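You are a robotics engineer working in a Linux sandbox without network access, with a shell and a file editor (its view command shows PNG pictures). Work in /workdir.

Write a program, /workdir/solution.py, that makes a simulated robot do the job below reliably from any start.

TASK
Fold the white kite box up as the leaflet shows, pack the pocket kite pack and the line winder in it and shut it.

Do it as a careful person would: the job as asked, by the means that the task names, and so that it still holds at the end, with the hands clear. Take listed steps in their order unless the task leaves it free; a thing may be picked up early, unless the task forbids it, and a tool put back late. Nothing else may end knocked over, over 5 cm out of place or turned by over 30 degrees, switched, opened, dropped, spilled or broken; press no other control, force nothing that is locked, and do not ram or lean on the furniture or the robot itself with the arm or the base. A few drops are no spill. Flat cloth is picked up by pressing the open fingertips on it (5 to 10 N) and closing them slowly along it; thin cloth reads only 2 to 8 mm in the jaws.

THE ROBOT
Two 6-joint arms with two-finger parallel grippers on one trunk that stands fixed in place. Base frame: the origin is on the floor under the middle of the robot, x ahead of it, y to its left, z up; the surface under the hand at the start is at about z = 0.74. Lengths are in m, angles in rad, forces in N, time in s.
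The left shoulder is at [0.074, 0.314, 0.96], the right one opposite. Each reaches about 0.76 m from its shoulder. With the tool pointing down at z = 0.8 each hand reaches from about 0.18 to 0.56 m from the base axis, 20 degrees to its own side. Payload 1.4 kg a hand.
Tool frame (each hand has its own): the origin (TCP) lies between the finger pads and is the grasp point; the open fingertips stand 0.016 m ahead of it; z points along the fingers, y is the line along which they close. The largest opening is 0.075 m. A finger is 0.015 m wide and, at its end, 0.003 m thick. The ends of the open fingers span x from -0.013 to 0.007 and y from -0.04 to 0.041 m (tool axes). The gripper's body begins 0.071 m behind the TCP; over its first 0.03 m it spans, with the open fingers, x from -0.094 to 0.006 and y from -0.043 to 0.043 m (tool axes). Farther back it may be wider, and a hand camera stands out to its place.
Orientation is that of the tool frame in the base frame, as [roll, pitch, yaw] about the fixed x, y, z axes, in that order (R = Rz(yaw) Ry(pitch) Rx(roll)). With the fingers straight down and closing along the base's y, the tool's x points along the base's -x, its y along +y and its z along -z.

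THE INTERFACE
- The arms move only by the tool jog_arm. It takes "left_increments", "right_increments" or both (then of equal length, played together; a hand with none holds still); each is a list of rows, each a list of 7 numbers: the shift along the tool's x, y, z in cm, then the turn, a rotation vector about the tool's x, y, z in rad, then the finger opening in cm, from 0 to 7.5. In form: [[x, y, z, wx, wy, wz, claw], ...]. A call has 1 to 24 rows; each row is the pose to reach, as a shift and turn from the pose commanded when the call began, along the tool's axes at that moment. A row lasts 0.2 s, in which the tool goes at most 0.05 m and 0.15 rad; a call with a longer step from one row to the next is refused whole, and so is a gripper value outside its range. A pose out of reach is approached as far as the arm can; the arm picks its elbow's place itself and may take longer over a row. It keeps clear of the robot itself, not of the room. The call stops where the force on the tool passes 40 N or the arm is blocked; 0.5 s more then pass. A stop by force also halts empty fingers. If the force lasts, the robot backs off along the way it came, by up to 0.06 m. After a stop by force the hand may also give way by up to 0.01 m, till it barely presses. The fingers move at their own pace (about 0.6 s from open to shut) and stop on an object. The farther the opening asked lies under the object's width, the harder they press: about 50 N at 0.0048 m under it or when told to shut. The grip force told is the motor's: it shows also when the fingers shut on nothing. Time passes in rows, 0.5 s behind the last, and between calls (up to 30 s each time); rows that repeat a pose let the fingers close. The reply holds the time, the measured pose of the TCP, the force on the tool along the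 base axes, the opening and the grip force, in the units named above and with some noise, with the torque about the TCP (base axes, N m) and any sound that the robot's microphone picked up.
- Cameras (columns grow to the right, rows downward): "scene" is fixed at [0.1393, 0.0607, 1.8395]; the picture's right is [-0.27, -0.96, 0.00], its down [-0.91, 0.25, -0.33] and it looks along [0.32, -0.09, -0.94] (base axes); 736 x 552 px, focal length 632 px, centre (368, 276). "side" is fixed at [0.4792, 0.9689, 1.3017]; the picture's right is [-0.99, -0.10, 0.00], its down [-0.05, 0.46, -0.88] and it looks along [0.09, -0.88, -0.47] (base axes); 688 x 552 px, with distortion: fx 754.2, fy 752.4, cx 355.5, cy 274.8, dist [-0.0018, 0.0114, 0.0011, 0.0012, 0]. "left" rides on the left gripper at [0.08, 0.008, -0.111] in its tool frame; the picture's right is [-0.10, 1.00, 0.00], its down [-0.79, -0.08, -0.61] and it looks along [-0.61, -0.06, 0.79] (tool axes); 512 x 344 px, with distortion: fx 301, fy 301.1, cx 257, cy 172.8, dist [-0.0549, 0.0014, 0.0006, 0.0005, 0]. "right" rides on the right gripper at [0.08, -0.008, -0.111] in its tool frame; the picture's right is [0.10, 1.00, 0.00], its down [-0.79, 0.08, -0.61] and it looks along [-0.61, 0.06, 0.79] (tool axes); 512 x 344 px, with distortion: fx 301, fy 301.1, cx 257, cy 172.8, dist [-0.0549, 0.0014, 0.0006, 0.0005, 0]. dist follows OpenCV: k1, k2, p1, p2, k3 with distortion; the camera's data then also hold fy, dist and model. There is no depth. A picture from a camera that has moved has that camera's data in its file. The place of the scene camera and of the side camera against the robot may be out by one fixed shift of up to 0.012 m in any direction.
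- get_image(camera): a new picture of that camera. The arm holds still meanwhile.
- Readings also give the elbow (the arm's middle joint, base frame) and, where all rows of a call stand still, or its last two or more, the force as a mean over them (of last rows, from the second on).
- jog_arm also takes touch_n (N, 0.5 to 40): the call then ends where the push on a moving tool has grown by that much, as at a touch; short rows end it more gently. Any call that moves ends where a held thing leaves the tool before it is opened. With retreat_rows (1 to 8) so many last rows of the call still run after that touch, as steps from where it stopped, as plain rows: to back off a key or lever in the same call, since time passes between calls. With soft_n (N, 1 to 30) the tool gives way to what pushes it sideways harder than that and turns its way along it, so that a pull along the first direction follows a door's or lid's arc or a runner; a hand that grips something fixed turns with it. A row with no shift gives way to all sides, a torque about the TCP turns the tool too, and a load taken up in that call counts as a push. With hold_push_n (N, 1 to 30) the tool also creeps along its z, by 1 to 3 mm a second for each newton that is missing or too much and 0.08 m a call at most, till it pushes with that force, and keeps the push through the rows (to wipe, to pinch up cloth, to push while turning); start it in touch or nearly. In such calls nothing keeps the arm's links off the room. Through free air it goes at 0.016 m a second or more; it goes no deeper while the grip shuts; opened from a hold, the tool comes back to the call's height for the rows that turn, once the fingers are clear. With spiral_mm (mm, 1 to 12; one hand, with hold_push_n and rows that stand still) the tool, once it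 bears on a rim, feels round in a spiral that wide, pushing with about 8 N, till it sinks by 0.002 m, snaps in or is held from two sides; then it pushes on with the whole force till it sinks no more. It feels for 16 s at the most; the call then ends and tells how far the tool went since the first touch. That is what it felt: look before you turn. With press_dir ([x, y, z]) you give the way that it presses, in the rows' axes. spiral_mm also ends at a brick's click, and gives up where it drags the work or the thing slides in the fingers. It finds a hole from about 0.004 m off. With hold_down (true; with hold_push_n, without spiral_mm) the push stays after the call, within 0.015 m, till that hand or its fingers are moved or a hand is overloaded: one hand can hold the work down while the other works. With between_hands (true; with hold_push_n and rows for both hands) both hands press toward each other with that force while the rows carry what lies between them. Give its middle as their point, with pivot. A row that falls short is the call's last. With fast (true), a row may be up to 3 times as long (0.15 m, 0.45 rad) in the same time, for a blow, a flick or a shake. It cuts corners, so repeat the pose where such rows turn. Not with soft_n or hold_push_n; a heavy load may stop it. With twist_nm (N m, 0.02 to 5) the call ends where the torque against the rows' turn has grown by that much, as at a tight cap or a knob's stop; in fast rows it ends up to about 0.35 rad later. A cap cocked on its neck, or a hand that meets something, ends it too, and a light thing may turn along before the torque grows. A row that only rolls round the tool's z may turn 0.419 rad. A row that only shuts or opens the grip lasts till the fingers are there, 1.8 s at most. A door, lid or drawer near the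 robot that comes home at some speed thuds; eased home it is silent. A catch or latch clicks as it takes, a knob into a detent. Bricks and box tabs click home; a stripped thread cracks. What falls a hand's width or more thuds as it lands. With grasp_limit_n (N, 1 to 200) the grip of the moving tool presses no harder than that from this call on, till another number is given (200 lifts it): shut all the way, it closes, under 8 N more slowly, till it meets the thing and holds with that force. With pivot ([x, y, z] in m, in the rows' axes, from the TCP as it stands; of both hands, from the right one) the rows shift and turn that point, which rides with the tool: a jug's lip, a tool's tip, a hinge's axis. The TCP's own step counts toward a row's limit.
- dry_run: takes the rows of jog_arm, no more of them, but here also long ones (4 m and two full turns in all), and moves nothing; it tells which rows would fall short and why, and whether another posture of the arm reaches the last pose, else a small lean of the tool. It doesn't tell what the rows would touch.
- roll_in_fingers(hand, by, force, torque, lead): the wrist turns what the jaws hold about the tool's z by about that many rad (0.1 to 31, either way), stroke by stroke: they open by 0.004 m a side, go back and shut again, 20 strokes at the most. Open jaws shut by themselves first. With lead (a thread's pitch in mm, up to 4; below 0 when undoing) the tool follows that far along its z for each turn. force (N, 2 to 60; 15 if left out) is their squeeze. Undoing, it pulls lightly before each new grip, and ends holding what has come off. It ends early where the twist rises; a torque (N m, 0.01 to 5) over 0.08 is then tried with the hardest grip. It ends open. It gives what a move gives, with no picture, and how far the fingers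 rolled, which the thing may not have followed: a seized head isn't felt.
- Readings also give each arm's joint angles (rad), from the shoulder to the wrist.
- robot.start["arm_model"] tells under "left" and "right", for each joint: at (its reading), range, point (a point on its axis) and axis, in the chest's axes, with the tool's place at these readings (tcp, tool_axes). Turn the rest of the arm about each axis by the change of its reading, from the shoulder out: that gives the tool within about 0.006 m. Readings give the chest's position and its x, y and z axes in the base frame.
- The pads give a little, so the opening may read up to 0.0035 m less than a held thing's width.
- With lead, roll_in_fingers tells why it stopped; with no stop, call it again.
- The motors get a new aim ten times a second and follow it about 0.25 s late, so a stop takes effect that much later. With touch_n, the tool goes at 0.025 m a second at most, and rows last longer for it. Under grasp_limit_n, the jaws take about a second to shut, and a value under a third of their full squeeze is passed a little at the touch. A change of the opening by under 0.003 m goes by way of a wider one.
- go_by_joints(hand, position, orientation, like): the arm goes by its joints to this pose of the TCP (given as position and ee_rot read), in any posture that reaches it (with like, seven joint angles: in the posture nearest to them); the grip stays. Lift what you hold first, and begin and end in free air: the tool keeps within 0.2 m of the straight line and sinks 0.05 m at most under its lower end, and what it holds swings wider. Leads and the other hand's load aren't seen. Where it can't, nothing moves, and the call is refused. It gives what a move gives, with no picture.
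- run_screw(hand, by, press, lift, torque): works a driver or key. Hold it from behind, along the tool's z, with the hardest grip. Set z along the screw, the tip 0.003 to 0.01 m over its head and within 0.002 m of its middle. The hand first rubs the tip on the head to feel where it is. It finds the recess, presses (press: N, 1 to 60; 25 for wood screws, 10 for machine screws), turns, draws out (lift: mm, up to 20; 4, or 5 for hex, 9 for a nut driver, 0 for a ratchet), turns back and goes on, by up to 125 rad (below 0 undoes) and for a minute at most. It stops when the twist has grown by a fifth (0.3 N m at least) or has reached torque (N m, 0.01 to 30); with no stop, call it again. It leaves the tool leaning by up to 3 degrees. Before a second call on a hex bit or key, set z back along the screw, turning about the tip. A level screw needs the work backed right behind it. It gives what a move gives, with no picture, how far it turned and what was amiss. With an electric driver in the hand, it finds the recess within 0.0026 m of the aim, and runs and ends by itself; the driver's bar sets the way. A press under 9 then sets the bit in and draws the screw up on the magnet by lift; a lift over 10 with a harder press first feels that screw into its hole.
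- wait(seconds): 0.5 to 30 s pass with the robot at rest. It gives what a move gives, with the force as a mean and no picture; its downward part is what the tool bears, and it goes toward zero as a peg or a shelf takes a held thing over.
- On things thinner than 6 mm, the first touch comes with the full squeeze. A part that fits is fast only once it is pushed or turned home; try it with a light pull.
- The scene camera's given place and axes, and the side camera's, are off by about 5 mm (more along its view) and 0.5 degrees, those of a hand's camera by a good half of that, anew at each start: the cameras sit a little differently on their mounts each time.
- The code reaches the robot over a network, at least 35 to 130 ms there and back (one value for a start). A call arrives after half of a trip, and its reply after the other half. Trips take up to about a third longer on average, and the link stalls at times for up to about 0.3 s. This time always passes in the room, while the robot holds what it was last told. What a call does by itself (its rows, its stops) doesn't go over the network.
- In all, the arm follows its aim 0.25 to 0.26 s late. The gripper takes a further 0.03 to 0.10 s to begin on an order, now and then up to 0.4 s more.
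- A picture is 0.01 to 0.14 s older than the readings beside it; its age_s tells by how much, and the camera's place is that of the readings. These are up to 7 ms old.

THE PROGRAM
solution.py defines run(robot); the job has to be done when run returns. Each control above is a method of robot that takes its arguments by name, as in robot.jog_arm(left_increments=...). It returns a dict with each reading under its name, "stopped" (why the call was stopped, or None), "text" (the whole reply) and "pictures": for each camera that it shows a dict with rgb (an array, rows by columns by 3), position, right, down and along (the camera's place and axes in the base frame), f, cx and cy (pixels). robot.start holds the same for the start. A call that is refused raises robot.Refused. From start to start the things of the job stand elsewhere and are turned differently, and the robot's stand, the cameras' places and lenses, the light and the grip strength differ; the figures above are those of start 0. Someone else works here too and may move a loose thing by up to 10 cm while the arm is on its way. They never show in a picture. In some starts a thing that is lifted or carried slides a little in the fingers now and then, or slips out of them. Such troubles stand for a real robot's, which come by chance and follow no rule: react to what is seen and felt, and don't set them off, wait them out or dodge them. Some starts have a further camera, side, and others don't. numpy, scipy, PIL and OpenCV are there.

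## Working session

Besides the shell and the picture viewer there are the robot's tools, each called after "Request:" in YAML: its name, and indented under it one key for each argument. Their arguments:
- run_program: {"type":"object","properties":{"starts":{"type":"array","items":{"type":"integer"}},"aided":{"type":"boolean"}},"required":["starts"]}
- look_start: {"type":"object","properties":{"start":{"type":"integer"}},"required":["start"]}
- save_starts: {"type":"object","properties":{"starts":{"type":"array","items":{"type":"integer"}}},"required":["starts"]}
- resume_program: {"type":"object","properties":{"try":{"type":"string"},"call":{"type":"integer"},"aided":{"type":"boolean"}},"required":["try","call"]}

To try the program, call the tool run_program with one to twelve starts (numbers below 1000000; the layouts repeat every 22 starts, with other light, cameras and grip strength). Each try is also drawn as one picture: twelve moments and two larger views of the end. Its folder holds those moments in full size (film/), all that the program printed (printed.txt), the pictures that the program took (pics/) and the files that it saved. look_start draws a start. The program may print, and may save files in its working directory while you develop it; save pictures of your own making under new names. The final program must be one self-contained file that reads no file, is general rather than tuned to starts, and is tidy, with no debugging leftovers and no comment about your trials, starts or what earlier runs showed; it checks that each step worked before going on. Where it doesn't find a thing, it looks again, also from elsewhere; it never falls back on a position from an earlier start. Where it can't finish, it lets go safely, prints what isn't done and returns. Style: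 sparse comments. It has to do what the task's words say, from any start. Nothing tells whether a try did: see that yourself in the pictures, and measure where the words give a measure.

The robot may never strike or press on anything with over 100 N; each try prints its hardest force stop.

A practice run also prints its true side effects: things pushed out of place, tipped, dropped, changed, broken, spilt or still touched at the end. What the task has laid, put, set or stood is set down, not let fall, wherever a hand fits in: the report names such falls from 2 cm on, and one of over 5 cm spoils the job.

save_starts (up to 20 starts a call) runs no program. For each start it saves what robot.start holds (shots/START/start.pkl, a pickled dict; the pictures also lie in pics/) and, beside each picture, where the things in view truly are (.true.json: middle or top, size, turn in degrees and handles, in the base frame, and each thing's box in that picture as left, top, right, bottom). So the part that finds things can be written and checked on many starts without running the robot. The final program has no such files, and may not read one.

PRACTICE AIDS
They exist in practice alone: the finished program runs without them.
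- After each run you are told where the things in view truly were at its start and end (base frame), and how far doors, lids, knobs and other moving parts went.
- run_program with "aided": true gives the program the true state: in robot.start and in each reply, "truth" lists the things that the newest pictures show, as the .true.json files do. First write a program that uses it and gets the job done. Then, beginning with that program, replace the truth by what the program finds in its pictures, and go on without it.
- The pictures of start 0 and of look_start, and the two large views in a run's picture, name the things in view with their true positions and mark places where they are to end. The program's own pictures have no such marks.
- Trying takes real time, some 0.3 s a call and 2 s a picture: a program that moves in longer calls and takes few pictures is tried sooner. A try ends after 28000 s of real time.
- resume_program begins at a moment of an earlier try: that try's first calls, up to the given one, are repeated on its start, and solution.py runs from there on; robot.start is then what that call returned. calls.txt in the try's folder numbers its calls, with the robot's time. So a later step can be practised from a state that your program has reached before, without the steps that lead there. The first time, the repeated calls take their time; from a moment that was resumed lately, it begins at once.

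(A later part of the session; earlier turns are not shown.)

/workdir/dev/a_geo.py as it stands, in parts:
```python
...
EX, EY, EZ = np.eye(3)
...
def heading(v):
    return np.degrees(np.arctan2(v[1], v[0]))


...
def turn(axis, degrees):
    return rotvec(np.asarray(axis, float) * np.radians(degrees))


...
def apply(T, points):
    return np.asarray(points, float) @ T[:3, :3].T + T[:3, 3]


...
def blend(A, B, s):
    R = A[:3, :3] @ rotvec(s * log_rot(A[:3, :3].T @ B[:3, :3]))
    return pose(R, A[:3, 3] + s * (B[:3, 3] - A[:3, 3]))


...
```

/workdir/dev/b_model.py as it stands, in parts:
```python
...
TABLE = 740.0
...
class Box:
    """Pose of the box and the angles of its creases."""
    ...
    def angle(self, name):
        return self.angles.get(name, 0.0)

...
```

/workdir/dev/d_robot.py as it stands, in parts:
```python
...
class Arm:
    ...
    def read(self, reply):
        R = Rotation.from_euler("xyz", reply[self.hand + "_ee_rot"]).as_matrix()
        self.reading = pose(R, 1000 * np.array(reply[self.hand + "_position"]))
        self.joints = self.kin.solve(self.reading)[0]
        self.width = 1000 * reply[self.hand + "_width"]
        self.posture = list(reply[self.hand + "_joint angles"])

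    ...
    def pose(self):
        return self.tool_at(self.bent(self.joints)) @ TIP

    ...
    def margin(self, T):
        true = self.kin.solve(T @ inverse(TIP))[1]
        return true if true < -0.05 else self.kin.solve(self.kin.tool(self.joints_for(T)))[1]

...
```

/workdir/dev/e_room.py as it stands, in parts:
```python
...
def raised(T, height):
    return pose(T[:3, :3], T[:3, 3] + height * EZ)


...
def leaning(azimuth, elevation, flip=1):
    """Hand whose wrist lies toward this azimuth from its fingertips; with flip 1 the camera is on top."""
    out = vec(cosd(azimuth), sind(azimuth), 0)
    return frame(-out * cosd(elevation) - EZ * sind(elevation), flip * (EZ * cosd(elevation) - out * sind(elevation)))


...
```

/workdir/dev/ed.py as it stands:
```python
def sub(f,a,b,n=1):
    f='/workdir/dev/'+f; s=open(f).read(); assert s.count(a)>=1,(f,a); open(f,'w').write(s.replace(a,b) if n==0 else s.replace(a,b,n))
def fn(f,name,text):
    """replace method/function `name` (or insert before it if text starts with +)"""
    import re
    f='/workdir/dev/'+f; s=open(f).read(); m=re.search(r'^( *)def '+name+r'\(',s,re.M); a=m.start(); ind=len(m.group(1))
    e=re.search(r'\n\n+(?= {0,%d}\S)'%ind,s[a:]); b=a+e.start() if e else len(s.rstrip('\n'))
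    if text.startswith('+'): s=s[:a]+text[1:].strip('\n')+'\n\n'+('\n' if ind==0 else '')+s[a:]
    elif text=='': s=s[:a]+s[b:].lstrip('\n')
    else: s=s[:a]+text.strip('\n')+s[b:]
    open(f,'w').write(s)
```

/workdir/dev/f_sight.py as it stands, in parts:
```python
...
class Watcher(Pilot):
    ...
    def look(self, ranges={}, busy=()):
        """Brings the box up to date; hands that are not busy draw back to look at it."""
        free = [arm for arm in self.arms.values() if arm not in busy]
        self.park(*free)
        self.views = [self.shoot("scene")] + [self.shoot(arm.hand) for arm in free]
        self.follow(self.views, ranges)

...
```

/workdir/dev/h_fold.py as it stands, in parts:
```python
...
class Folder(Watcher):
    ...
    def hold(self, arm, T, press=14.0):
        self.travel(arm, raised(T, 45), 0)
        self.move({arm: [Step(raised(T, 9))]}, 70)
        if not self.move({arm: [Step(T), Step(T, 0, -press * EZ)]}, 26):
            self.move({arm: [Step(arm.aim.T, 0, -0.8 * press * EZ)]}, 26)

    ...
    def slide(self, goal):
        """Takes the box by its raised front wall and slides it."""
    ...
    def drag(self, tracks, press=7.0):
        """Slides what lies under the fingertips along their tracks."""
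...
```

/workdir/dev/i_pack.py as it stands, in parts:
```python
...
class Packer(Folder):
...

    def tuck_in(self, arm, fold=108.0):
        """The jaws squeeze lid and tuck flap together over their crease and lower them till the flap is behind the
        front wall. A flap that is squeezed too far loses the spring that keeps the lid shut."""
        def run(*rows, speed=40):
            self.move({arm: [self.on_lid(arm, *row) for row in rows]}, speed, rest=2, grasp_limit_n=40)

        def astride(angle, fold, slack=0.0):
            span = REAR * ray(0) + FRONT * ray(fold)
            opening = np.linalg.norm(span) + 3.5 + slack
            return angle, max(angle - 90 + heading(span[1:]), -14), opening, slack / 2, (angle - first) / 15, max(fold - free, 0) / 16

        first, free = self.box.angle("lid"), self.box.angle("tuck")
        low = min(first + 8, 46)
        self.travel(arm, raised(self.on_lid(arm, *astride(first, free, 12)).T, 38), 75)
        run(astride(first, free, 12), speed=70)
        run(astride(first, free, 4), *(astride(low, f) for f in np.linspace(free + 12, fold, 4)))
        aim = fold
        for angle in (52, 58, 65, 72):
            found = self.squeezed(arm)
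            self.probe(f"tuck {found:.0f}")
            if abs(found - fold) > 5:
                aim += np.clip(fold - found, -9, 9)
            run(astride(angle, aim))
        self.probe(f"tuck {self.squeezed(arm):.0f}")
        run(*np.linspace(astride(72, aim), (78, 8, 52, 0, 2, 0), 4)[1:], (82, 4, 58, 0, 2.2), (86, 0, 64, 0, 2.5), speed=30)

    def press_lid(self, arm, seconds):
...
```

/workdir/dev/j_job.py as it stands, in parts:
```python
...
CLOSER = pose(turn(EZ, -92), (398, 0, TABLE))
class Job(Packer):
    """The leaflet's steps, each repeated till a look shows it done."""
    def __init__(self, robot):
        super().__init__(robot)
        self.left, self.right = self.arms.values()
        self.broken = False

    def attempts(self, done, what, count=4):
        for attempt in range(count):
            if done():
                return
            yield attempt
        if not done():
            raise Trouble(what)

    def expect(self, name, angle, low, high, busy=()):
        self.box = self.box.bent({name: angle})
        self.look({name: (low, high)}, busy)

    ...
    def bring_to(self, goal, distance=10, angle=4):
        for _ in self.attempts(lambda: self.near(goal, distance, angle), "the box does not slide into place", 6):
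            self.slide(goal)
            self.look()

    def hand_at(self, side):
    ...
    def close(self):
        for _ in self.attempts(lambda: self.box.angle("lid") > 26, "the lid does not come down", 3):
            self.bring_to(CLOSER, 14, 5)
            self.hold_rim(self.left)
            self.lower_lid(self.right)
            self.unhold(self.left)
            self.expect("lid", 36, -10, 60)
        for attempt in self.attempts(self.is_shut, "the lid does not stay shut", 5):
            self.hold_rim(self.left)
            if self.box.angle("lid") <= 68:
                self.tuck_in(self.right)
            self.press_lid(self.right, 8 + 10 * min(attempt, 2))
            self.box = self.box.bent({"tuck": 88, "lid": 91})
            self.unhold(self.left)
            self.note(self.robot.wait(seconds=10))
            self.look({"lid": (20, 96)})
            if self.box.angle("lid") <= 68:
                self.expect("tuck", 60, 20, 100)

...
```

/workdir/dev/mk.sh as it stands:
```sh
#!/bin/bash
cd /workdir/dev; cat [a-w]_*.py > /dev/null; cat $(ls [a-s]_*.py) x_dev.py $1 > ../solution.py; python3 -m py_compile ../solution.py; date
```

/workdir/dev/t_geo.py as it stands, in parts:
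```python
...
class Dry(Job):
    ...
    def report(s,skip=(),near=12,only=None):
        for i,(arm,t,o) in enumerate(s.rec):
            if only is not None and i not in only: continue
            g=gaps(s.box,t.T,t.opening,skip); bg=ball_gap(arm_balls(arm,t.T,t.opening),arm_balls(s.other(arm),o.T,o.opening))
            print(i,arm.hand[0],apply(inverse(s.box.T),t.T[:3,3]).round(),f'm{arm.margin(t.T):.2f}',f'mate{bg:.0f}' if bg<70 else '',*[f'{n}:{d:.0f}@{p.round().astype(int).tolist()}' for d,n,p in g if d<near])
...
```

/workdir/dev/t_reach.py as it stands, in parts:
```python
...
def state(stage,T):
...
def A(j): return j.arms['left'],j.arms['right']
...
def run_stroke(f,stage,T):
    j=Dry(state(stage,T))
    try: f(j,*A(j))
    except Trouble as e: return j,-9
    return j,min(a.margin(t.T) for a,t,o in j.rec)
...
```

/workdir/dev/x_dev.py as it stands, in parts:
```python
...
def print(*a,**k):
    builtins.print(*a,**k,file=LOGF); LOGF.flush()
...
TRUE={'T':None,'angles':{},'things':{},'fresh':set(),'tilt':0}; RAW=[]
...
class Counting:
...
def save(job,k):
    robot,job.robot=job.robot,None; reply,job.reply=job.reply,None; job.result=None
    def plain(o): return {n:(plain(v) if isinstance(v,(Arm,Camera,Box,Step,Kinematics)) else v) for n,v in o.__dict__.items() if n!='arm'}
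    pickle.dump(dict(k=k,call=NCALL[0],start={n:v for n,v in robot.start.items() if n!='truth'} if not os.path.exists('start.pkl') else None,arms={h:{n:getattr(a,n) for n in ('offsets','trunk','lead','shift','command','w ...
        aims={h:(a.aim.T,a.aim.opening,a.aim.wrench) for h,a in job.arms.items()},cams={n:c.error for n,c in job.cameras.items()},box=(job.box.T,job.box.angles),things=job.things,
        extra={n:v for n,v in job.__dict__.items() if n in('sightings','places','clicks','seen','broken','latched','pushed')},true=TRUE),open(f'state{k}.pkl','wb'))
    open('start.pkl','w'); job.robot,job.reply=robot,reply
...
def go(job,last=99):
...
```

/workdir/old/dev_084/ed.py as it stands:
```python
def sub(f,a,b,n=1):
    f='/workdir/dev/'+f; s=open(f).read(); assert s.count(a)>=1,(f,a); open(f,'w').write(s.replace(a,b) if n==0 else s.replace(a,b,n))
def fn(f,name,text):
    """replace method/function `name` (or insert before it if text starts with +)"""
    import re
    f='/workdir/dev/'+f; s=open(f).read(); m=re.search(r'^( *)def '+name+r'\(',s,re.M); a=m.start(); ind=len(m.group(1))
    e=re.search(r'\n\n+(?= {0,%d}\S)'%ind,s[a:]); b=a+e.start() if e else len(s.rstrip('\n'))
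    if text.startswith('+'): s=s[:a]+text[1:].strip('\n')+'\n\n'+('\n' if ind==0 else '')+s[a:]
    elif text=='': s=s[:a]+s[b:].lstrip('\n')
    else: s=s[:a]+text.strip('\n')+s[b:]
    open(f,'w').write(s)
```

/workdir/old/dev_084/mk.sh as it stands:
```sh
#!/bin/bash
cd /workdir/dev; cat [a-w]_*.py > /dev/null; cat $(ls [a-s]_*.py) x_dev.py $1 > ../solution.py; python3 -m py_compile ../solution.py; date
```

```bash
cd /workdir; cat > /tmp/p.py <<'EOF'
exec(open('/workdir/dev/ed.py').read())
fn('i_pack.py','hold_rim','''
    def on_rim(self, arm, T, v):
        """Fingertips on the top of this hand's side wall, for a box at T."""
        skew = np.clip(heading(T[:3, 1]), -4, 4)
        return pose(leaning(90 * arm.side + skew, 58), apply(T, (-90.5 * arm.side, v, 65)))

    def hold_rim(self, arm):
        self.hold(arm, self.on_rim(arm, self.box.T, -22), 15)

    def slide_by_rims(self, goal):
        """For a box whose lid hangs over the front wall."""
        stages = [blend(self.box.T, goal, s) for s in np.linspace(0, 1, 4)]
        self.drag({arm: [self.on_rim(arm, T, -8) for T in stages] for arm in self.arms.values()}, 8)
        self.box = Box(goal, self.box.angles)
''')
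sub('j_job.py','''            self.slide(goal)
            self.look()
''','''            if self.latched and self.box.angle("lid") > 18:
                self.slide_by_rims(goal)
            else:
                self.slide(goal)
            self.look()
''')
sub('j_job.py','''        for attempt in self.attempts(self.is_shut, "the lid does not stay shut", 5):
            self.hold_rim(self.left)
            if self.box.angle("lid") <= 68:
                self.tuck_in(self.right)
''','''        for attempt in self.attempts(self.is_shut, "the lid does not stay shut", 5):
            self.bring_to(CLOSER, 20, 6)
            self.hold_rim(self.left)
            if self.box.angle("lid") <= 68:
                self.tuck_in(self.right, min(108 + 6 * self.misses, 122))
''')
sub('j_job.py','''            if self.box.angle("lid") <= 68:
                self.expect("tuck", 60, 20, 100)
''','''            if self.box.angle("lid") <= 68:
                self.misses += 1
                self.expect("tuck", 60, 20, 100)
''')
sub('j_job.py','self.broken = False','self.broken, self.misses = False, 0')
sub('i_pack.py','def tuck_in(self, arm, fold=108.0):','def tuck_in(self, arm, fold):')
sub('x_dev.py',"'lead','shift',","'lead',")
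sub('x_dev.py',"'latched','pushed')","'latched','pushed','misses')")
EOF
python3 /tmp/p.py; cat dev/t_reach.py | head -30
```

```text
exec(open('/workdir/dev/t_geo.py').read())
def state(stage,T):
    a={}
    if stage>=1: a.update({'front':87,('front ear',1):-12,('front ear',-1):-12})
    if stage>=2: a.update({'back':83,('back ear',1):-5,('back ear',-1):-5})
    if stage>=3: a.update({(w+' ear',s):88 for w in('front','back') for s in (1,-1)}); a.update(front=80,back=75)
    if stage>=4: a.update(front=86,back=85)
    if stage>=5: a.update({(p,s):v for p,v in(('outer',89.5),('top',83),('inner',96.5)) for s in(1,-1)}); a.update(back=88,front=87)
    if stage>=6: a.update({('wing',1):91,('wing',-1):91})
    if stage>=7: a.update(tuck=68,lid=2)
    if stage>=8: a.update(lid=36)
    return Box(T,a)
OPT={'v':0}
def A(j): return j.arms['left'],j.arms['right']
S=[('scoop front',0,ACROSS,lambda j,l,r:j.scoop(l,j.box.crease('front',45),58.8)),
('pinch front',0,ACROSS,lambda j,l,r:j.pinch_fold(l,j.box.crease('front',30),28,159,-20)),
('tip',1,ACROSS,lambda j,l,r:j.tip_up(l)),
('push',1,ACROSS,lambda j,l,r:(j.level_base(l),j.push_back_wall(r))),
('swing',1,ACROSS,lambda j,l,r:(j.box.angles.update(back=61),j.swing_back_wall(l,149))),
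]+[(f'ear {w} {s}',2,SQUARE,lambda j,l,r,w=w,s=s:(j.fold_ear(j.hand_at(s),w,s))) for w in('front','back') for s in(1,-1)]+[
('floor',2,SQUARE,lambda j,l,r:j.hold_floor(l))]+[
(f'stand {w} {s}',3,SQUARE,lambda j,l,r,w=w,s=s:(j.stand_wall(j.hand_at(s),w,s,93),j.let_go(j.hand_at(s)))) for w in('front','back') for s in(1,-1)]+[
(f'scoop {s}',4,SQUARE,lambda j,l,r,s=s:j.scoop(j.hand_at(s),j.box.crease(('inner',s),-15),56.4,33,(s,),22*s)) for s in(1,-1)]+[
(f'base {s}',4,SQUARE,lambda j,l,r,s=s:j.hold_base(j.hand_at(s),s)) for s in(1,-1)]+[
(f'crease {s}',4,SQUARE,lambda j,l,r,s=s:j.crease_top(j.hand_at(s),s)) for s in(1,-1)]+[
(f'roll {s}',4,SQUARE,lambda j,l,r,s=s:j.roll_side(j.hand_at(s),s,False)) for s in(1,-1)]+[
('regain',4,SQUARE,lambda j,l,r:(j.box.angles.update({('outer',1):52,('top',1):56,('inner',1):61}),j.roll_side(r,1,False))),
('hold tuck',5,SQUARE,lambda j,l,r:(j.hold_tuck(l),j.let_go(l,34,45))),
('wing',5,SQUARE,lambda j,l,r:j.fold_wing(r,152)),
('tuck',6,SQUARE,lambda j,l,r:j.fold_tuck(r)),
```

```bash
cd /workdir; sed -n 30,60p dev/t_reach.py; cat dev/t_geo.py
```

```text
('tuck',6,SQUARE,lambda j,l,r:j.fold_tuck(r)),
('rim',6,SQUARE,lambda j,l,r:(j.hold_rim(l),j.unhold(l))),
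('lower',7,SQUARE,lambda j,l,r:j.lower_lid(r)),
('shut',8,SQUARE,lambda j,l,r:(j.tuck_in(r),j.press_lid(r,8)))]
Arm.pose=property(lambda s:s.aim.T if hasattr(s,'aim') else s.tool_at(s.joints)@TIP)
Job.squeezed=lambda s,a:110
def run_stroke(f,stage,T):
    j=Dry(state(stage,T))
    try: f(j,*A(j))
    except Trouble as e: return j,-9
    return j,min(a.margin(t.T) for a,t,o in j.rec)
def table(names=None):
  for name,stage,T,f in S:
    if names and not name.startswith(names): continue
    j,m=run_stroke(f,stage,T)
    ms=[a.margin(t.T) for a,t,o in j.rec]; i=int(np.argmin(ms)) if ms else 0
    out=[run_stroke(f,stage,pose(None,(dx,dy,0))@T@pose(turn(EZ,da)))[1] for dx,dy,da in((-15,0,0),(15,0,0),(0,-15,0),(0,15,0),(0,0,-5),(0,0,5))]
    print(f'{name:14} m={m:.2f} step {i}/{len(ms)}',why(j.rec[i][0],j.rec[i][1].T)[0] if ms else '',np.array(out))
if __name__=='__main__':
    print(np.degrees(L.kin.range).round().T); table(tuple(sys.argv[1:]))
exec(open('/workdir/dev/t_lib.py').read())
def short(n): return n if isinstance(n,str) else ''.join(w[0] for w in n[0].split())+'+-'[n[1]<0]
def gaps(b,T,w,skip=()):
    pts=skin(w); P=apply(T,pts); out=[(P[:,2].min()-740,'table',pts[P[:,2].argmin()])]
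    for n,Tp,o in zip(NAMES,b.poses(),OUTLINES):
        if n in skip: continue
        p=apply(inverse(Tp),P); e=np.roll(o,-1,0)-o; d=p[:,None,:2]-o; d-=e*np.clip((d*e).sum(2)/(e*e).sum(1),0,1)[...,None]
        D=np.sqrt(np.where(inside(o,p),0,(d*d).sum(2).min(1))+p[:,2]**2)-HALF; out.append((D.min(),short(n),pts[D.argmin()]))
    return sorted(out,key=lambda r:r[0])
class Rob:
    start=st
    def wait(s,**k): return None
class Dry(Job):
    def __init__(s,b):
        super().__init__(Rob()); s.box=b; s.rec=[]
        for a in s.arms.values(): a.aim=Step(s.rest_pose(a),0)
    def note(s,r): pass
    def probe(s,t): pass
    def travel(s,arm,T,opening=None,speed=0): s.move({arm:[Step(T,opening)]})
    def move(s,paths,*a,**k):
        for i in range(max(map(len,paths.values()))):
            for arm,p in paths.items():
                t=p[min(i,len(p)-1)]; arm.aim=Step(t.T,arm.aim.opening if t.opening is None else t.opening); arm.width=max(arm.aim.opening,3); s.rec.append((arm,arm.aim,s.other(arm).aim))
        return True
    def report(s,skip=(),near=12,only=None):
        for i,(arm,t,o) in enumerate(s.rec):
            if only is not None and i not in only: continue
            g=gaps(s.box,t.T,t.opening,skip); bg=ball_gap(arm_balls(arm,t.T,t.opening),arm_balls(s.other(arm),o.T,o.opening))
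            print(i,arm.hand[0],apply(inverse(s.box.T),t.T[:3,3]).round(),f'm{arm.margin(t.T):.2f}',f'mate{bg:.0f}' if bg<70 else '',*[f'{n}:{d:.0f}@{p.round().astype(int).tolist()}' for d,n,p in g if d<near])
def mk(x,y,yaw,front=0,back=0,ears=(0,0,0,0),**k):
    b=box(x,y,yaw,front=front,back=back,**k); b.angles.update(dict(zip([('front ear',1),('back ear',1),('front ear',-1),('back ear',-1)],ears))); return b
```

```bash
cd /workdir; sed -i 's/j.tuck_in(r)/j.tuck_in(r,108)/' dev/t_reach.py; cat > /tmp/t.py <<'EOF'
exec(open('/workdir/dev/t_reach.py').read().split("if __name__=='__main__':\n    print(np.deg")[0])
j=Dry(state(8,CLOSER)); l,r=A(j)
for x in (370,400,430,470):
    print(x,[ [round(min(a.margin(raised(j.on_rim(a,pose(turn(EZ,yaw),(x,y,TABLE)),v),h)) for h in (0,45,70) for v in(-8,-22)),2) for a in (l,r)] for y,yaw in ((0,-90),(0,-77),(0,-103),(40,-90),(-40,-90),(0,-65),(0,-115))])
for x in (385,398,410,420):
    print(x,[round(run_stroke(lambda j,l,r:(j.box.angles.update(lid=53,tuck=57),j.hold_rim(l),j.tuck_in(r,114),j.press_lid(r,8)),8,pose(turn(EZ,yaw),(x,0,TABLE)))[1],2) for yaw in(-98,-92,-86)])
j=Dry(Box(pose(turn(EZ,-77),(419,8,TABLE)),{**state(8,CLOSER).angles,'lid':53,'tuck':57})); j.slide_by_rims(CLOSER); j.box=Box(pose(turn(EZ,-77),(419,8,TABLE)),j.box.angles); j.report(only=range(8))
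j=Dry(Box(CLOSER,{**state(8,CLOSER).angles,'lid':53,'tuck':57})); j.tuck_in(j.right,114); j.report(only=range(4))
j=Dry(Box(CLOSER,{**state(8,CLOSER).angles,'lid':38,'tuck':61})); j.tuck_in(j.right,108); j.report(only=range(4))
EOF
python3 /tmp/t.py
```

```text
370 [[np.float64(0.19), np.float64(0.19)], [np.float64(0.04), np.float64(0.3)], [np.float64(0.3), np.float64(0.05)], [np.float64(0.34), np.float64(0.04)], [np.float64(0.04), np.float64(0.34)], [np.float64(-0.02), np.float64(0.3)], [np.float64(0.3), np.float64(-0.02)]]
400 [[np.float64(0.21), np.float64(0.21)], [np.float64(0.08), np.float64(0.32)], [np.float64(0.32), np.float64(0.08)], [np.float64(0.35), np.float64(0.08)], [np.float64(0.08), np.float64(0.36)], [np.float64(0.02), np.float64(0.32)], [np.float64(0.32), np.float64(0.02)]]
430 [[np.float64(0.24), np.float64(0.24)], [np.float64(0.11), np.float64(0.34)], [np.float64(0.34), np.float64(0.11)], [np.float64(0.37), np.float64(0.11)], [np.float64(0.11), np.float64(0.37)], [np.float64(0.06), np.float64(0.34)], [np.float64(0.34), np.float64(0.06)]]
470 [[np.float64(0.26), np.float64(0.26)], [np.float64(0.14), np.float64(0.36)], [np.float64(0.36), np.float64(0.14)], [np.float64(0.38), np.float64(0.15)], [np.float64(0.15), np.float64(0.38)], [np.float64(0.09), np.float64(0.36)], [np.float64(0.36), np.float64(0.1)]]
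385 [np.float64(0.31), np.float64(0.25), np.float64(0.1)]
398 [np.float64(0.32), np.float64(0.26), np.float64(0.11)]
410 [np.float64(0.32), np.float64(0.27), np.float64(0.12)]
420 [np.float64(0.33), np.float64(0.28), np.float64(0.13)]
0 l [-90.  -8. 105.] m0.15  w-:-0@[8, -3, 0] lid:2@[8, -3, 0]
1 r [ 91.  -8. 105.] m0.31  w+:-0@[8, -3, 0] lid:1@[8, 3, 0]
2 l [-90.  -8.  73.] m0.15  w-:0@[8, -3, 0] o-:8@[-7, -3, 0] t-:8@[-7, -3, 0] i-:10@[-2, -3, 0]
3 r [91. -8. 73.] m0.31  w+:0@[8, -3, 0] o+:8@[-7, -3, 0] t+:8@[-7, -3, 0] i+:10@[-2, -3, 0]
4 l [-90.  -8.  65.] m0.15  w-:0@[8, -3, 0] o-:1@[-7, -3, 0] t-:1@[-7, -3, 0] i-:4@[3, -3, 0]
5 r [91. -8. 65.] m0.31  w+:0@[8, -3, 0] o+:1@[-7, -3, 0] t+:1@[-7, -3, 0] i+:4@[3, -3, 0]
6 l [-90.  -8.  65.] m0.15  w-:0@[8, -3, 0] o-:1@[-7, -3, 0] t-:1@[-7, -3, 0] i-:4@[3, -3, 0]
7 r [91. -8. 65.] m0.31  w+:0@[8, -3, 0] o+:1@[-7, -3, 0] t+:1@[-7, -3, 0] i+:4@[3, -3, 0]
0 r [  0. -35. 161.] m0.65 
1 r [  0. -35. 123.] m0.78  lid:5@[8, -39, 0] tuck:8@[8, 39, 0]
2 r [  0. -33. 120.] m0.79  lid:1@[8, -35, 0] tuck:3@[8, 35, 0]
3 r [  0. -24. 125.] m0.80  tuck:3@[8, 31, 0] lid:9@[8, -31, 0]
0 r [  0. -17. 179.] m0.40 
1 r [  0. -17. 141.] m0.54  tuck:3@[8, 38, 0] lid:5@[8, -38, 0]
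2 r [  0. -16. 138.] m0.55  tuck:-1@[8, 37, 0] lid:1@[8, -34, 0]
3 r [  0. -24. 124.] m0.85  tuck:-1@[-8, 35, -14] lid:-1@[0, -30, -14]
```

```bash
cd /workdir; cat > /tmp/p.py <<'EOF'
exec(open('/workdir/dev/ed.py').read())
fn('i_pack.py','on_rim','''
    def on_rim(self, arm, T, u, v):
        """Fingertips on the top of this hand's side wall, for a box at T."""
        return pose(leaning(88 * arm.side, 58), apply(T, (-u * arm.side, v, 65)))
''')
sub('i_pack.py','self.on_rim(arm, self.box.T, -22)','self.on_rim(arm, self.box.T, 90.5, -22)')
sub('i_pack.py','self.on_rim(arm, T, -8)','self.on_rim(arm, T, 92, -10)')
EOF
python3 /tmp/p.py; cat > dev/e1.py <<'EOF'
def run(robot):
    OPT.update(cap=1100, probe=(), cams=('scene','side'))
    job=Job(Counting(robot))
    plain=abs(TRUE['T'][0,3]-485)<2 and abs(TRUE['T'][1,3]-25)<2 if TRUE['T'] is not None else False
    _t=Job.tuck_in; _c=Job.close
    def tuck_in(s,arm,fold):
        if not plain and s.misses==0: fold=86
        print('tuck_in',fold); _t(s,arm,fold)
    def close(s):
        OPT['film']=('tuck_in','press_lid','hold','drag')+(('push_round',) if plain else ()); _c(s)
    Job.tuck_in=tuck_in; Job.close=close
    go(job)
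EOF
dev/mk.sh e1.py
```

```text
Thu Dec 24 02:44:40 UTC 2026
```

Request:
run_program:
  starts: [233,255,234,235,236,237,238,239,240,241]
  aided: true

```text
start 233: the program ran to its end; ended at 2037 s after 1104 calls; force stops 0; side effects: gift box lid is still touched; gift box left side is still touched; gift box left roll is still touched; picture: runs/086_start233/film.png
truly, at the start (base frame, m): white kite box middle [0.485, 0.025, 0.741], turned 130.0 degrees; pocket kite pack middle [0.427, 0.367, 0.749], turned -148.0 degrees; white kite box inside top [0.482, 0.022, 0.743], turned 130.0 degrees; line winder middle [0.558, -0.254, 0.748], turned 64.0 degrees; white kite box right inner wall middle [0.363, 0.168, 0.741], turned to 0.0 degrees (shut 90.0, open 0.0); white kite box right wall top middle [0.384, 0.143, 0.741], turned to 0.0 degrees (shut 90.0, open 0.0); white kite box right back ear middle [0.346, 0.057, 0.741], turned to 0.0 degrees (shut 90.0, open 0.0); white kite box right outer wall middle [0.406, 0.118, 0.741], turned to -0.0 degrees (shut 90.0, open 0.0); white kite box right lid wing middle [0.288, -0.008, 0.741], turned to 0.0 degrees (shut 90.0, open 0.0); white kite box right front ear middle [0.475, 0.167, 0.741], turned to -0.0 degrees (shut 90.0, open 0.0); white kite box back wall middle [0.42, -0.031, 0.741], turned to -0.0 degrees (shut 90.0, open 0.0); white kite box lid middle [0.356, -0.086, 0.741], turned to -0.0 degrees (shut 90.0, open 0.0); white kite box front wall middle [0.551, 0.08, 0.741], turned to 0.0 degrees (shut 90.0, open 0.0); white kite box tuck flap middle [0.294, -0.138, 0.741], turned to -0.0 degrees (shut 90.0, open 0.0); white kite box left lid wing middle [0.422, -0.165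, 0.741], turned to 0.0 degrees (shut 90.0, open 0.0); white kite box left back ear middle [0.495, -0.118, 0.741], turned to 0.0 degrees (shut 90.0, open 0.0)
truly, at the end (base frame, m): white kite box middle [0.407, -0.002, 0.741], turned -92.0 degrees; line winder middle [0.381, 0.003, 0.751], turned 88.0 degrees; white kite box left lid wing middle [0.405, 0.08, 0.806], turned to 90.3 degrees (shut 90.0, open 0.0); white kite box left wall top middle [0.41, 0.088, 0.801], turned to 82.2 degrees (shut 90.0, open 0.0); white kite box lid middle [0.413, -0.002, 0.825], turned to 62.7 degrees (shut 90.0, open 0.0); white kite box left front ear middle [0.375, 0.089, 0.772], turned to 89.6 degrees (shut 90.0, open 0.0); white kite box left outer wall middle [0.41, 0.091, 0.771], turned to 90.0 degrees (shut 90.0, open 0.0); white kite box left inner wall middle [0.41, 0.084, 0.772], turned to 97.0 degrees (shut 90.0, open 0.0); white kite box tuck flap middle [0.339, 0.0, 0.846], turned to 33.9 degrees (shut 90.0, open 0.0); white kite box right lid wing middle [0.401, -0.083, 0.806], turned to 92.4 degrees (shut 90.0, open 0.0); white kite box right wall top middle [0.404, -0.092, 0.801], turned to 81.4 degrees (shut 90.0, open 0.0); white kite box front wall middle [0.347, 0.0, 0.771], turned to 83.7 degrees (shut 90.0, open 0.0); white kite box back wall middle [0.463, -0.004, 0.771], turned to 90.9 degrees (shut 90.0, open 0.0); white kite box right inner wall middle [0.404, -0.088, 0.773], turned to 97.9 degrees (shut 90.0, open 0.0); white kite box right outer wall middle [0.404, -0.096, 0.771], turned to 89.6 degrees (shut 90.0, open 0.0); white kite box right front ear middle [0.37, -0.091, 0.772], turned to 89.5 degrees (shut 90.0, open 0.0)
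truly, parts that move: white kite box right inner wall turns from 90 (shut) to 0 (open) degrees: 0 at the start, -0.2 to 109.2 on the way, 97.9 at the end; white kite box right wall top turns from 90 (shut) to 0 (open) degrees: 0 at the start, -1.7 to 97.8 on the way, 81.4 at the end; white kite box right back ear turns from 90 (shut) to 0 (open) degrees: 0 at the start, -5.7 to 149.9 on the way, 89.5 at the end; white kite box right outer wall turns from 90 (shut) to 0 (open) degrees: -0 at the start, -0.2 to 90.4 on the way, 89.6 at the end; white kite box right lid wing turns from 90 (shut) to 0 (open) degrees: 0 at the start, 0 to 162.3 on the way, 92.4 at the end; white kite box right front ear turns from 90 (shut) to 0 (open) degrees: -0 at the start, -29 to 148.7 on the way, 89.5 at the end; white kite box back wall turns from 90 (shut) to 0 (open) degrees: -0 at the start, -0.3 to 138.5 on the way, 90.9 at the end; white kite box lid turns from 90 (shut) to 0 (open) degrees: -0 at the start, -37.1 to 87.7 on the way, 62.7 at the end

start 255: the program ran to its end; ended at 1222 s after 615 calls; force stops 0; side effects: none; picture: runs/086_start255/film.png
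truly, at the start (base frame, m): white kite box middle [0.485, 0.025, 0.741], turned 130.0 degrees; pocket kite pack middle [0.427, 0.367, 0.749], turned -148.0 degrees; white kite box inside top [0.482, 0.022, 0.743], turned 130.0 degrees; line winder middle [0.558, -0.254, 0.748], turned 64.0 degrees; white kite box right inner wall middle [0.363, 0.168, 0.741], turned to 0.0 degrees (shut 90.0, open 0.0); white kite box right wall top middle [0.384, 0.143, 0.741], turned to 0.0 degrees (shut 90.0, open 0.0); white kite box right outer wall middle [0.406, 0.118, 0.741], turned to -0.0 degrees (shut 90.0, open 0.0); white kite box right front ear middle [0.475, 0.167, 0.741], turned to -0.0 degrees (shut 90.0, open 0.0); white kite box right back ear middle [0.346, 0.057, 0.741], turned to 0.0 degrees (shut 90.0, open 0.0); white kite box right lid wing middle [0.288, -0.008, 0.741], turned to 0.0 degrees (shut 90.0, open 0.0); white kite box front wall middle [0.551, 0.08, 0.741], turned to 0.0 degrees (shut 90.0, open 0.0); white kite box back wall middle [0.42, -0.031, 0.741], turned to -0.0 degrees (shut 90.0, open 0.0); white kite box lid middle [0.356, -0.086, 0.741], turned to -0.0 degrees (shut 90.0, open 0.0); white kite box tuck flap middle [0.294, -0.138, 0.741], turned to -0.0 degrees (shut 90.0, open 0.0); white kite box left outer wall middle [0.565, -0.069, 0.741], turned to -0.0 degrees (shut 90.0, open 0.0); white kite box left front ear middle [0.624, -0.008, 0.741], turned to -0.0 degrees (shut 90.0, open 0.0)
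truly, at the end (base frame, m): white kite box middle [0.396, -0.004, 0.741], turned -89.0 degrees; white kite box right wall top middle [0.398, -0.094, 0.801], turned to 80.3 degrees (shut 90.0, open 0.0); white kite box left wall top middle [0.394, 0.087, 0.801], turned to 80.1 degrees (shut 90.0, open 0.0); white kite box right outer wall middle [0.398, -0.097, 0.771], turned to 89.6 degrees (shut 90.0, open 0.0); white kite box right front ear middle [0.363, -0.094, 0.772], turned to 89.5 degrees (shut 90.0, open 0.0); white kite box right inner wall middle [0.398, -0.09, 0.773], turned to 98.9 degrees (shut 90.0, open 0.0); white kite box right lid wing middle [0.398, -0.085, 0.777], turned to 92.3 degrees (shut 90.0, open 0.0); white kite box left outer wall middle [0.394, 0.09, 0.771], turned to 89.6 degrees (shut 90.0, open 0.0); white kite box left front ear middle [0.359, 0.086, 0.772], turned to 89.5 degrees (shut 90.0, open 0.0); white kite box left inner wall middle [0.394, 0.083, 0.773], turned to 99.1 degrees (shut 90.0, open 0.0); white kite box lid middle [0.396, -0.004, 0.798], turned to 91.0 degrees (shut 90.0, open 0.0); white kite box tuck flap middle [0.342, -0.005, 0.77], turned to 88.4 degrees (shut 90.0, open 0.0); white kite box front wall middle [0.336, -0.005, 0.771], turned to 83.5 degrees (shut 90.0, open 0.0); white kite box back wall middle [0.452, -0.002, 0.771], turned to 91.3 degrees (shut 90.0, open 0.0)
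truly, parts that move: white kite box right inner wall turns from 90 (shut) to 0 (open) degrees: 0 at the start, -0.2 to 110.2 on the way, 98.9 at the end; white kite box right wall top turns from 90 (shut) to 0 (open) degrees: 0 at the start, -1.3 to 98.7 on the way, 80.3 at the end; white kite box right outer wall turns from 90 (shut) to 0 (open) degrees: -0 at the start, -0.2 to 90.4 on the way, 89.6 at the end; white kite box right front ear turns from 90 (shut) to 0 (open) degrees: -0 at the start, -29.8 to 148.5 on the way, 89.5 at the end; white kite box right back ear turns from 90 (shut) to 0 (open) degrees: 0 at the start, -6.4 to 149 on the way, 89.5 at the end; white kite box right lid wing turns from 90 (shut) to 0 (open) degrees: 0 at the start, 0 to 161.5 on the way, 92.3 at the end; white kite box front wall turns from 90 (shut) to 0 (open) degrees: 0 at the start, 0 to 149.3 on the way, 83.5 at the end; white kite box back wall turns from 90 (shut) to 0 (open) degrees: -0 at the start, -0.1 to 138.9 on the way, 91.3 at the end

start 234: the program ran to its end; ended at 2083 s after 1103 calls; force stops 0; side effects: none; picture: runs/086_start234/film.png
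truly, at the start (base frame, m): white kite box middle [0.373, -0.082, 0.741], turned -105.0 degrees; pocket kite pack middle [0.343, 0.305, 0.749], turned -106.0 degrees; white kite box inside top [0.377, -0.083, 0.743], turned -105.0 degrees; line winder middle [0.399, -0.467, 0.748], turned 33.0 degrees; white kite box right inner wall middle [0.325, -0.264, 0.741], turned to 0.0 degrees (shut 90.0, open 0.0); white kite box right wall top middle [0.333, -0.233, 0.741], turned to 0.0 degrees (shut 90.0, open 0.0); white kite box left front ear middle [0.321, 0.051, 0.741], turned to -0.0 degrees (shut 90.0, open 0.0); white kite box right outer wall middle [0.342, -0.201, 0.741], turned to -0.0 degrees (shut 90.0, open 0.0); white kite box right front ear middle [0.262, -0.171, 0.741], turned to -0.0 degrees (shut 90.0, open 0.0); white kite box left wall top middle [0.413, 0.069, 0.741], turned to 0.0 degrees (shut 90.0, open 0.0); white kite box left outer wall middle [0.404, 0.037, 0.741], turned to -0.0 degrees (shut 90.0, open 0.0); white kite box left inner wall middle [0.421, 0.1, 0.741], turned to 0.0 degrees (shut 90.0, open 0.0); white kite box right back ear middle [0.425, -0.215, 0.741], turned to 0.0 degrees (shut 90.0, open 0.0); white kite box front wall middle [0.29, -0.06, 0.741], turned to 0.0 degrees (shut 90.0, open 0.0); white kite box left back ear middle [0.484, 0.007, 0.741], turned to 0.0 degrees (shut 90.0, open 0.0); white kite box right lid wing middle [0.512, -0.226, 0.741], turned to 0.0 degrees (shut 90.0, open 0.0)
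truly, at the end (base frame, m): white kite box middle [0.409, 0.007, 0.741], turned -80.0 degrees; line winder middle [0.381, 0.003, 0.751], turned 97.0 degrees; white kite box right lid wing middle [0.427, -0.071, 0.816], turned to 94.9 degrees (shut 90.0, open 0.0); white kite box left lid wing middle [0.398, 0.088, 0.816], turned to 90.3 degrees (shut 90.0, open 0.0); white kite box right wall top middle [0.425, -0.082, 0.801], turned to 81.9 degrees (shut 90.0, open 0.0); white kite box left wall top middle [0.393, 0.096, 0.801], turned to 81.6 degrees (shut 90.0, open 0.0); white kite box right inner wall middle [0.424, -0.078, 0.772], turned to 97.3 degrees (shut 90.0, open 0.0); white kite box right outer wall middle [0.425, -0.085, 0.771], turned to 89.6 degrees (shut 90.0, open 0.0); white kite box left outer wall middle [0.392, 0.099, 0.771], turned to 89.6 degrees (shut 90.0, open 0.0); white kite box right back ear middle [0.458, -0.076, 0.772], turned to 89.5 degrees (shut 90.0, open 0.0); white kite box left back ear middle [0.426, 0.102, 0.772], turned to 89.5 degrees (shut 90.0, open 0.0); white kite box lid middle [0.426, 0.01, 0.833], turned to 58.3 degrees (shut 90.0, open 0.0); white kite box tuck flap middle [0.357, -0.002, 0.867], turned to 33.0 degrees (shut 90.0, open 0.0); white kite box front wall middle [0.354, -0.003, 0.771], turned to 91.3 degrees (shut 90.0, open 0.0); white kite box back wall middle [0.467, 0.018, 0.771], turned to 85.3 degrees (shut 90.0, open 0.0); leaflet middle [0.841, -0.074, 0.873], turned -87.0 degrees
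truly, parts that move: white kite box right inner wall turns from 90 (shut) to 0 (open) degrees: 0 at the start, -0.8 to 108.5 on the way, 97.3 at the end; white kite box right wall top turns from 90 (shut) to 0 (open) degrees: 0 at the start, -1.4 to 99 on the way, 81.9 at the end; white kite box left front ear turns from 90 (shut) to 0 (open) degrees: -0 at the start, -29 to 148.3 on the way, 89.5 at the end; white kite box right outer wall turns from 90 (shut) to 0 (open) degrees: -0 at the start, -0.2 to 90.4 on the way, 89.6 at the end; white kite box right front ear turns from 90 (shut) to 0 (open) degrees: -0 at the start, -29 to 153 on the way, 89.5 at the end; white kite box left wall top turns from 90 (shut) to 0 (open) degrees: 0 at the start, -1.6 to 98.5 on the way, 81.6 at the end; white kite box left outer wall turns from 90 (shut) to 0 (open) degrees: -0 at the start, -0.2 to 90.4 on the way, 89.6 at the end; white kite box left inner wall turns from 90 (shut) to 0 (open) degrees: 0 at the start, -0.4 to 109.6 on the way, 97.6 at the end

start 235: the program ran to its end; ended at 1954 s after 1068 calls; force stops 0; side effects: none; picture: runs/086_start235/film.png
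truly, at the start (base frame, m): white kite box middle [0.482, 0.181, 0.741], turned 140.0 degrees; pocket kite pack middle [0.366, 0.438, 0.749], turned 138.0 degrees; white kite box inside top [0.48, 0.178, 0.743], turned 140.0 degrees; line winder middle [0.357, -0.232, 0.748], turned 23.0 degrees; white kite box right inner wall middle [0.338, 0.302, 0.741], turned to 0.0 degrees (shut 90.0, open 0.0); white kite box right wall top middle [0.363, 0.281, 0.741], turned to 0.0 degrees (shut 90.0, open 0.0); white kite box tuck flap middle [0.322, -0.012, 0.741], turned to -0.0 degrees (shut 90.0, open 0.0); white kite box right outer wall middle [0.388, 0.26, 0.741], turned to -0.0 degrees (shut 90.0, open 0.0); white kite box right front ear middle [0.448, 0.32, 0.741], turned to -0.0 degrees (shut 90.0, open 0.0); white kite box lid middle [0.373, 0.05, 0.741], turned to -0.0 degrees (shut 90.0, open 0.0); white kite box right back ear middle [0.34, 0.19, 0.741], turned to 0.0 degrees (shut 90.0, open 0.0); white kite box right lid wing middle [0.293, 0.116, 0.741], turned to 0.0 degrees (shut 90.0, open 0.0); white kite box left lid wing middle [0.453, -0.017, 0.741], turned to 0.0 degrees (shut 90.0, open 0.0); white kite box front wall middle [0.537, 0.247, 0.741], turned to 0.0 degrees (shut 90.0, open 0.0); white kite box back wall middle [0.427, 0.115, 0.741], turned to -0.0 degrees (shut 90.0, open 0.0); white kite box left back ear middle [0.517, 0.043, 0.741], turned to 0.0 degrees (shut 90.0, open 0.0)
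truly, at the end (base frame, m): white kite box middle [0.403, -0.009, 0.741], turned -94.0 degrees; line winder middle [0.377, -0.005, 0.751], turned 85.0 degrees; white kite box right lid wing middle [0.398, -0.09, 0.814], turned to 91.3 degrees (shut 90.0, open 0.0); white kite box right wall top middle [0.396, -0.099, 0.801], turned to 82.2 degrees (shut 90.0, open 0.0); white kite box left lid wing middle [0.41, 0.072, 0.814], turned to 90.7 degrees (shut 90.0, open 0.0); white kite box left wall top middle [0.409, 0.081, 0.801], turned to 81.7 degrees (shut 90.0, open 0.0); white kite box right outer wall middle [0.395, -0.102, 0.771], turned to 89.5 degrees (shut 90.0, open 0.0); white kite box right inner wall middle [0.396, -0.095, 0.772], turned to 97.0 degrees (shut 90.0, open 0.0); white kite box right front ear middle [0.362, -0.096, 0.771], turned to 89.5 degrees (shut 90.0, open 0.0); white kite box left front ear middle [0.376, 0.083, 0.771], turned to 89.5 degrees (shut 90.0, open 0.0); white kite box left outer wall middle [0.41, 0.084, 0.771], turned to 89.5 degrees (shut 90.0, open 0.0); white kite box left inner wall middle [0.409, 0.077, 0.772], turned to 97.5 degrees (shut 90.0, open 0.0); white kite box tuck flap middle [0.346, -0.005, 0.866], turned to 23.7 degrees (shut 90.0, open 0.0); white kite box lid middle [0.417, -0.01, 0.831], turned to 59.3 degrees (shut 90.0, open 0.0); white kite box back wall middle [0.461, -0.013, 0.771], turned to 86.6 degrees (shut 90.0, open 0.0); white kite box front wall middle [0.344, -0.004, 0.771], turned to 86.2 degrees (shut 90.0, open 0.0)
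truly, parts that move: white kite box right inner wall turns from 90 (shut) to 0 (open) degrees: 0 at the start, 0 to 98.9 on the way, 97 at the end; white kite box right wall top turns from 90 (shut) to 0 (open) degrees: 0 at the start, 0 to 97.8 on the way, 82.2 at the end; white kite box tuck flap turns from 90 (shut) to 0 (open) degrees: -0 at the start, -5 to 120.6 on the way, 23.7 at the end; white kite box right outer wall turns from 90 (shut) to 0 (open) degrees: -0 at the start, -0.2 to 90.5 on the way, 89.5 at the end; white kite box right front ear turns from 90 (shut) to 0 (open) degrees: -0 at the start, -28 to 148.6 on the way, 89.5 at the end; white kite box lid turns from 90 (shut) to 0 (open) degrees: -0 at the start, -39.7 to 94.9 on the way, 59.3 at the end; white kite box right back ear turns from 90 (shut) to 0 (open) degrees: 0 at the start, -5.8 to 148.2 on the way, 89.5 at the end; white kite box right lid wing turns from 90 (shut) to 0 (open) degrees: 0 at the start, 0 to 160.4 on the way, 91.3 at the end

start 236: the program ran to its end; ended at 2122 s after 1103 calls; force stops 1, the hardest at 40 N; side effects: none; picture: runs/086_start236/film.png
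truly, at the start (base frame, m): white kite box middle [0.547, 0.225, 0.741], turned 39.0 degrees; pocket kite pack middle [0.468, 0.566, 0.749], turned -91.0 degrees; white kite box inside top [0.545, 0.228, 0.743], turned 39.0 degrees; line winder middle [0.476, -0.037, 0.748], turned 26.0 degrees; white kite box tuck flap middle [0.39, 0.421, 0.741], turned to -0.0 degrees (shut 90.0, open 0.0); white kite box left lid wing middle [0.359, 0.294, 0.741], turned to 0.0 degrees (shut 90.0, open 0.0); white kite box lid middle [0.44, 0.358, 0.741], turned to -0.0 degrees (shut 90.0, open 0.0)
truly, at the end (base frame, m): white kite box middle [0.398, -0.005, 0.741], turned -88.0 degrees; pocket kite pack middle [0.43, -0.006, 0.752], turned 92.0 degrees; line winder middle [0.372, 0.0, 0.751], turned 92.0 degrees; white kite box tuck flap middle [0.338, -0.007, 0.852], turned to 55.5 degrees (shut 90.0, open 0.0); white kite box lid middle [0.408, -0.004, 0.831], turned to 55.0 degrees (shut 90.0, open 0.0); white kite box left lid wing middle [0.392, 0.076, 0.813], turned to 92.9 degrees (shut 90.0, open 0.0); white kite box left wall top middle [0.395, 0.086, 0.801], turned to 81.4 degrees (shut 90.0, open 0.0); white kite box front wall middle [0.342, -0.007, 0.771], turned to 91.3 degrees (shut 90.0, open 0.0); white kite box left inner wall middle [0.395, 0.082, 0.773], turned to 97.8 degrees (shut 90.0, open 0.0); white kite box left outer wall middle [0.395, 0.089, 0.771], turned to 89.6 degrees (shut 90.0, open 0.0); white kite box right wall top middle [0.402, -0.095, 0.801], turned to 84.1 degrees (shut 90.0, open 0.0); white kite box right front ear middle [0.371, -0.096, 0.769], turned to 89.5 degrees (shut 90.0, open 0.0); white kite box right inner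 wall middle [0.401, -0.091, 0.772], turned to 95.2 degrees (shut 90.0, open 0.0); white kite box right outer wall middle [0.402, -0.098, 0.771], turned to 89.6 degrees (shut 90.0, open 0.0); white kite box back wall middle [0.454, -0.002, 0.771], turned to 91.3 degrees (shut 90.0, open 0.0)
truly, parts that move: white kite box tuck flap turns from 90 (shut) to 0 (open) degrees: -0 at the start, -7.4 to 119.6 on the way, 55.5 at the end; white kite box left lid wing turns from 90 (shut) to 0 (open) degrees: 0 at the start, -0.2 to 162.4 on the way, 92.9 at the end; white kite box lid turns from 90 (shut) to 0 (open) degrees: -0 at the start, -39.5 to 89.5 on the way, 55 at the end; white kite box right lid wing turns from 90 (shut) to 0 (open) degrees: 0 at the start, 0 to 159.2 on the way, 91 at the end; white kite box back wall turns from 90 (shut) to 0 (open) degrees: -0 at the start, -0.1 to 138.6 on the way, 91.3 at the end; white kite box left back ear turns from 90 (shut) to 0 (open) degrees: 0 at the start, -6 to 149.2 on the way, 89.5 at the end; white kite box right back ear turns from 90 (shut) to 0 (open) degrees: 0 at the start, -6 to 148.9 on the way, 89.5 at the end; white kite box right outer wall turns from 90 (shut) to 0 (open) degrees: -0 at the start, -0.2 to 90.4 on the way, 89.6 at the end

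start 237: the program ran to its end; ended at 1992 s after 1105 calls; force stops 0; side effects: none; picture: runs/086_start237/film.png
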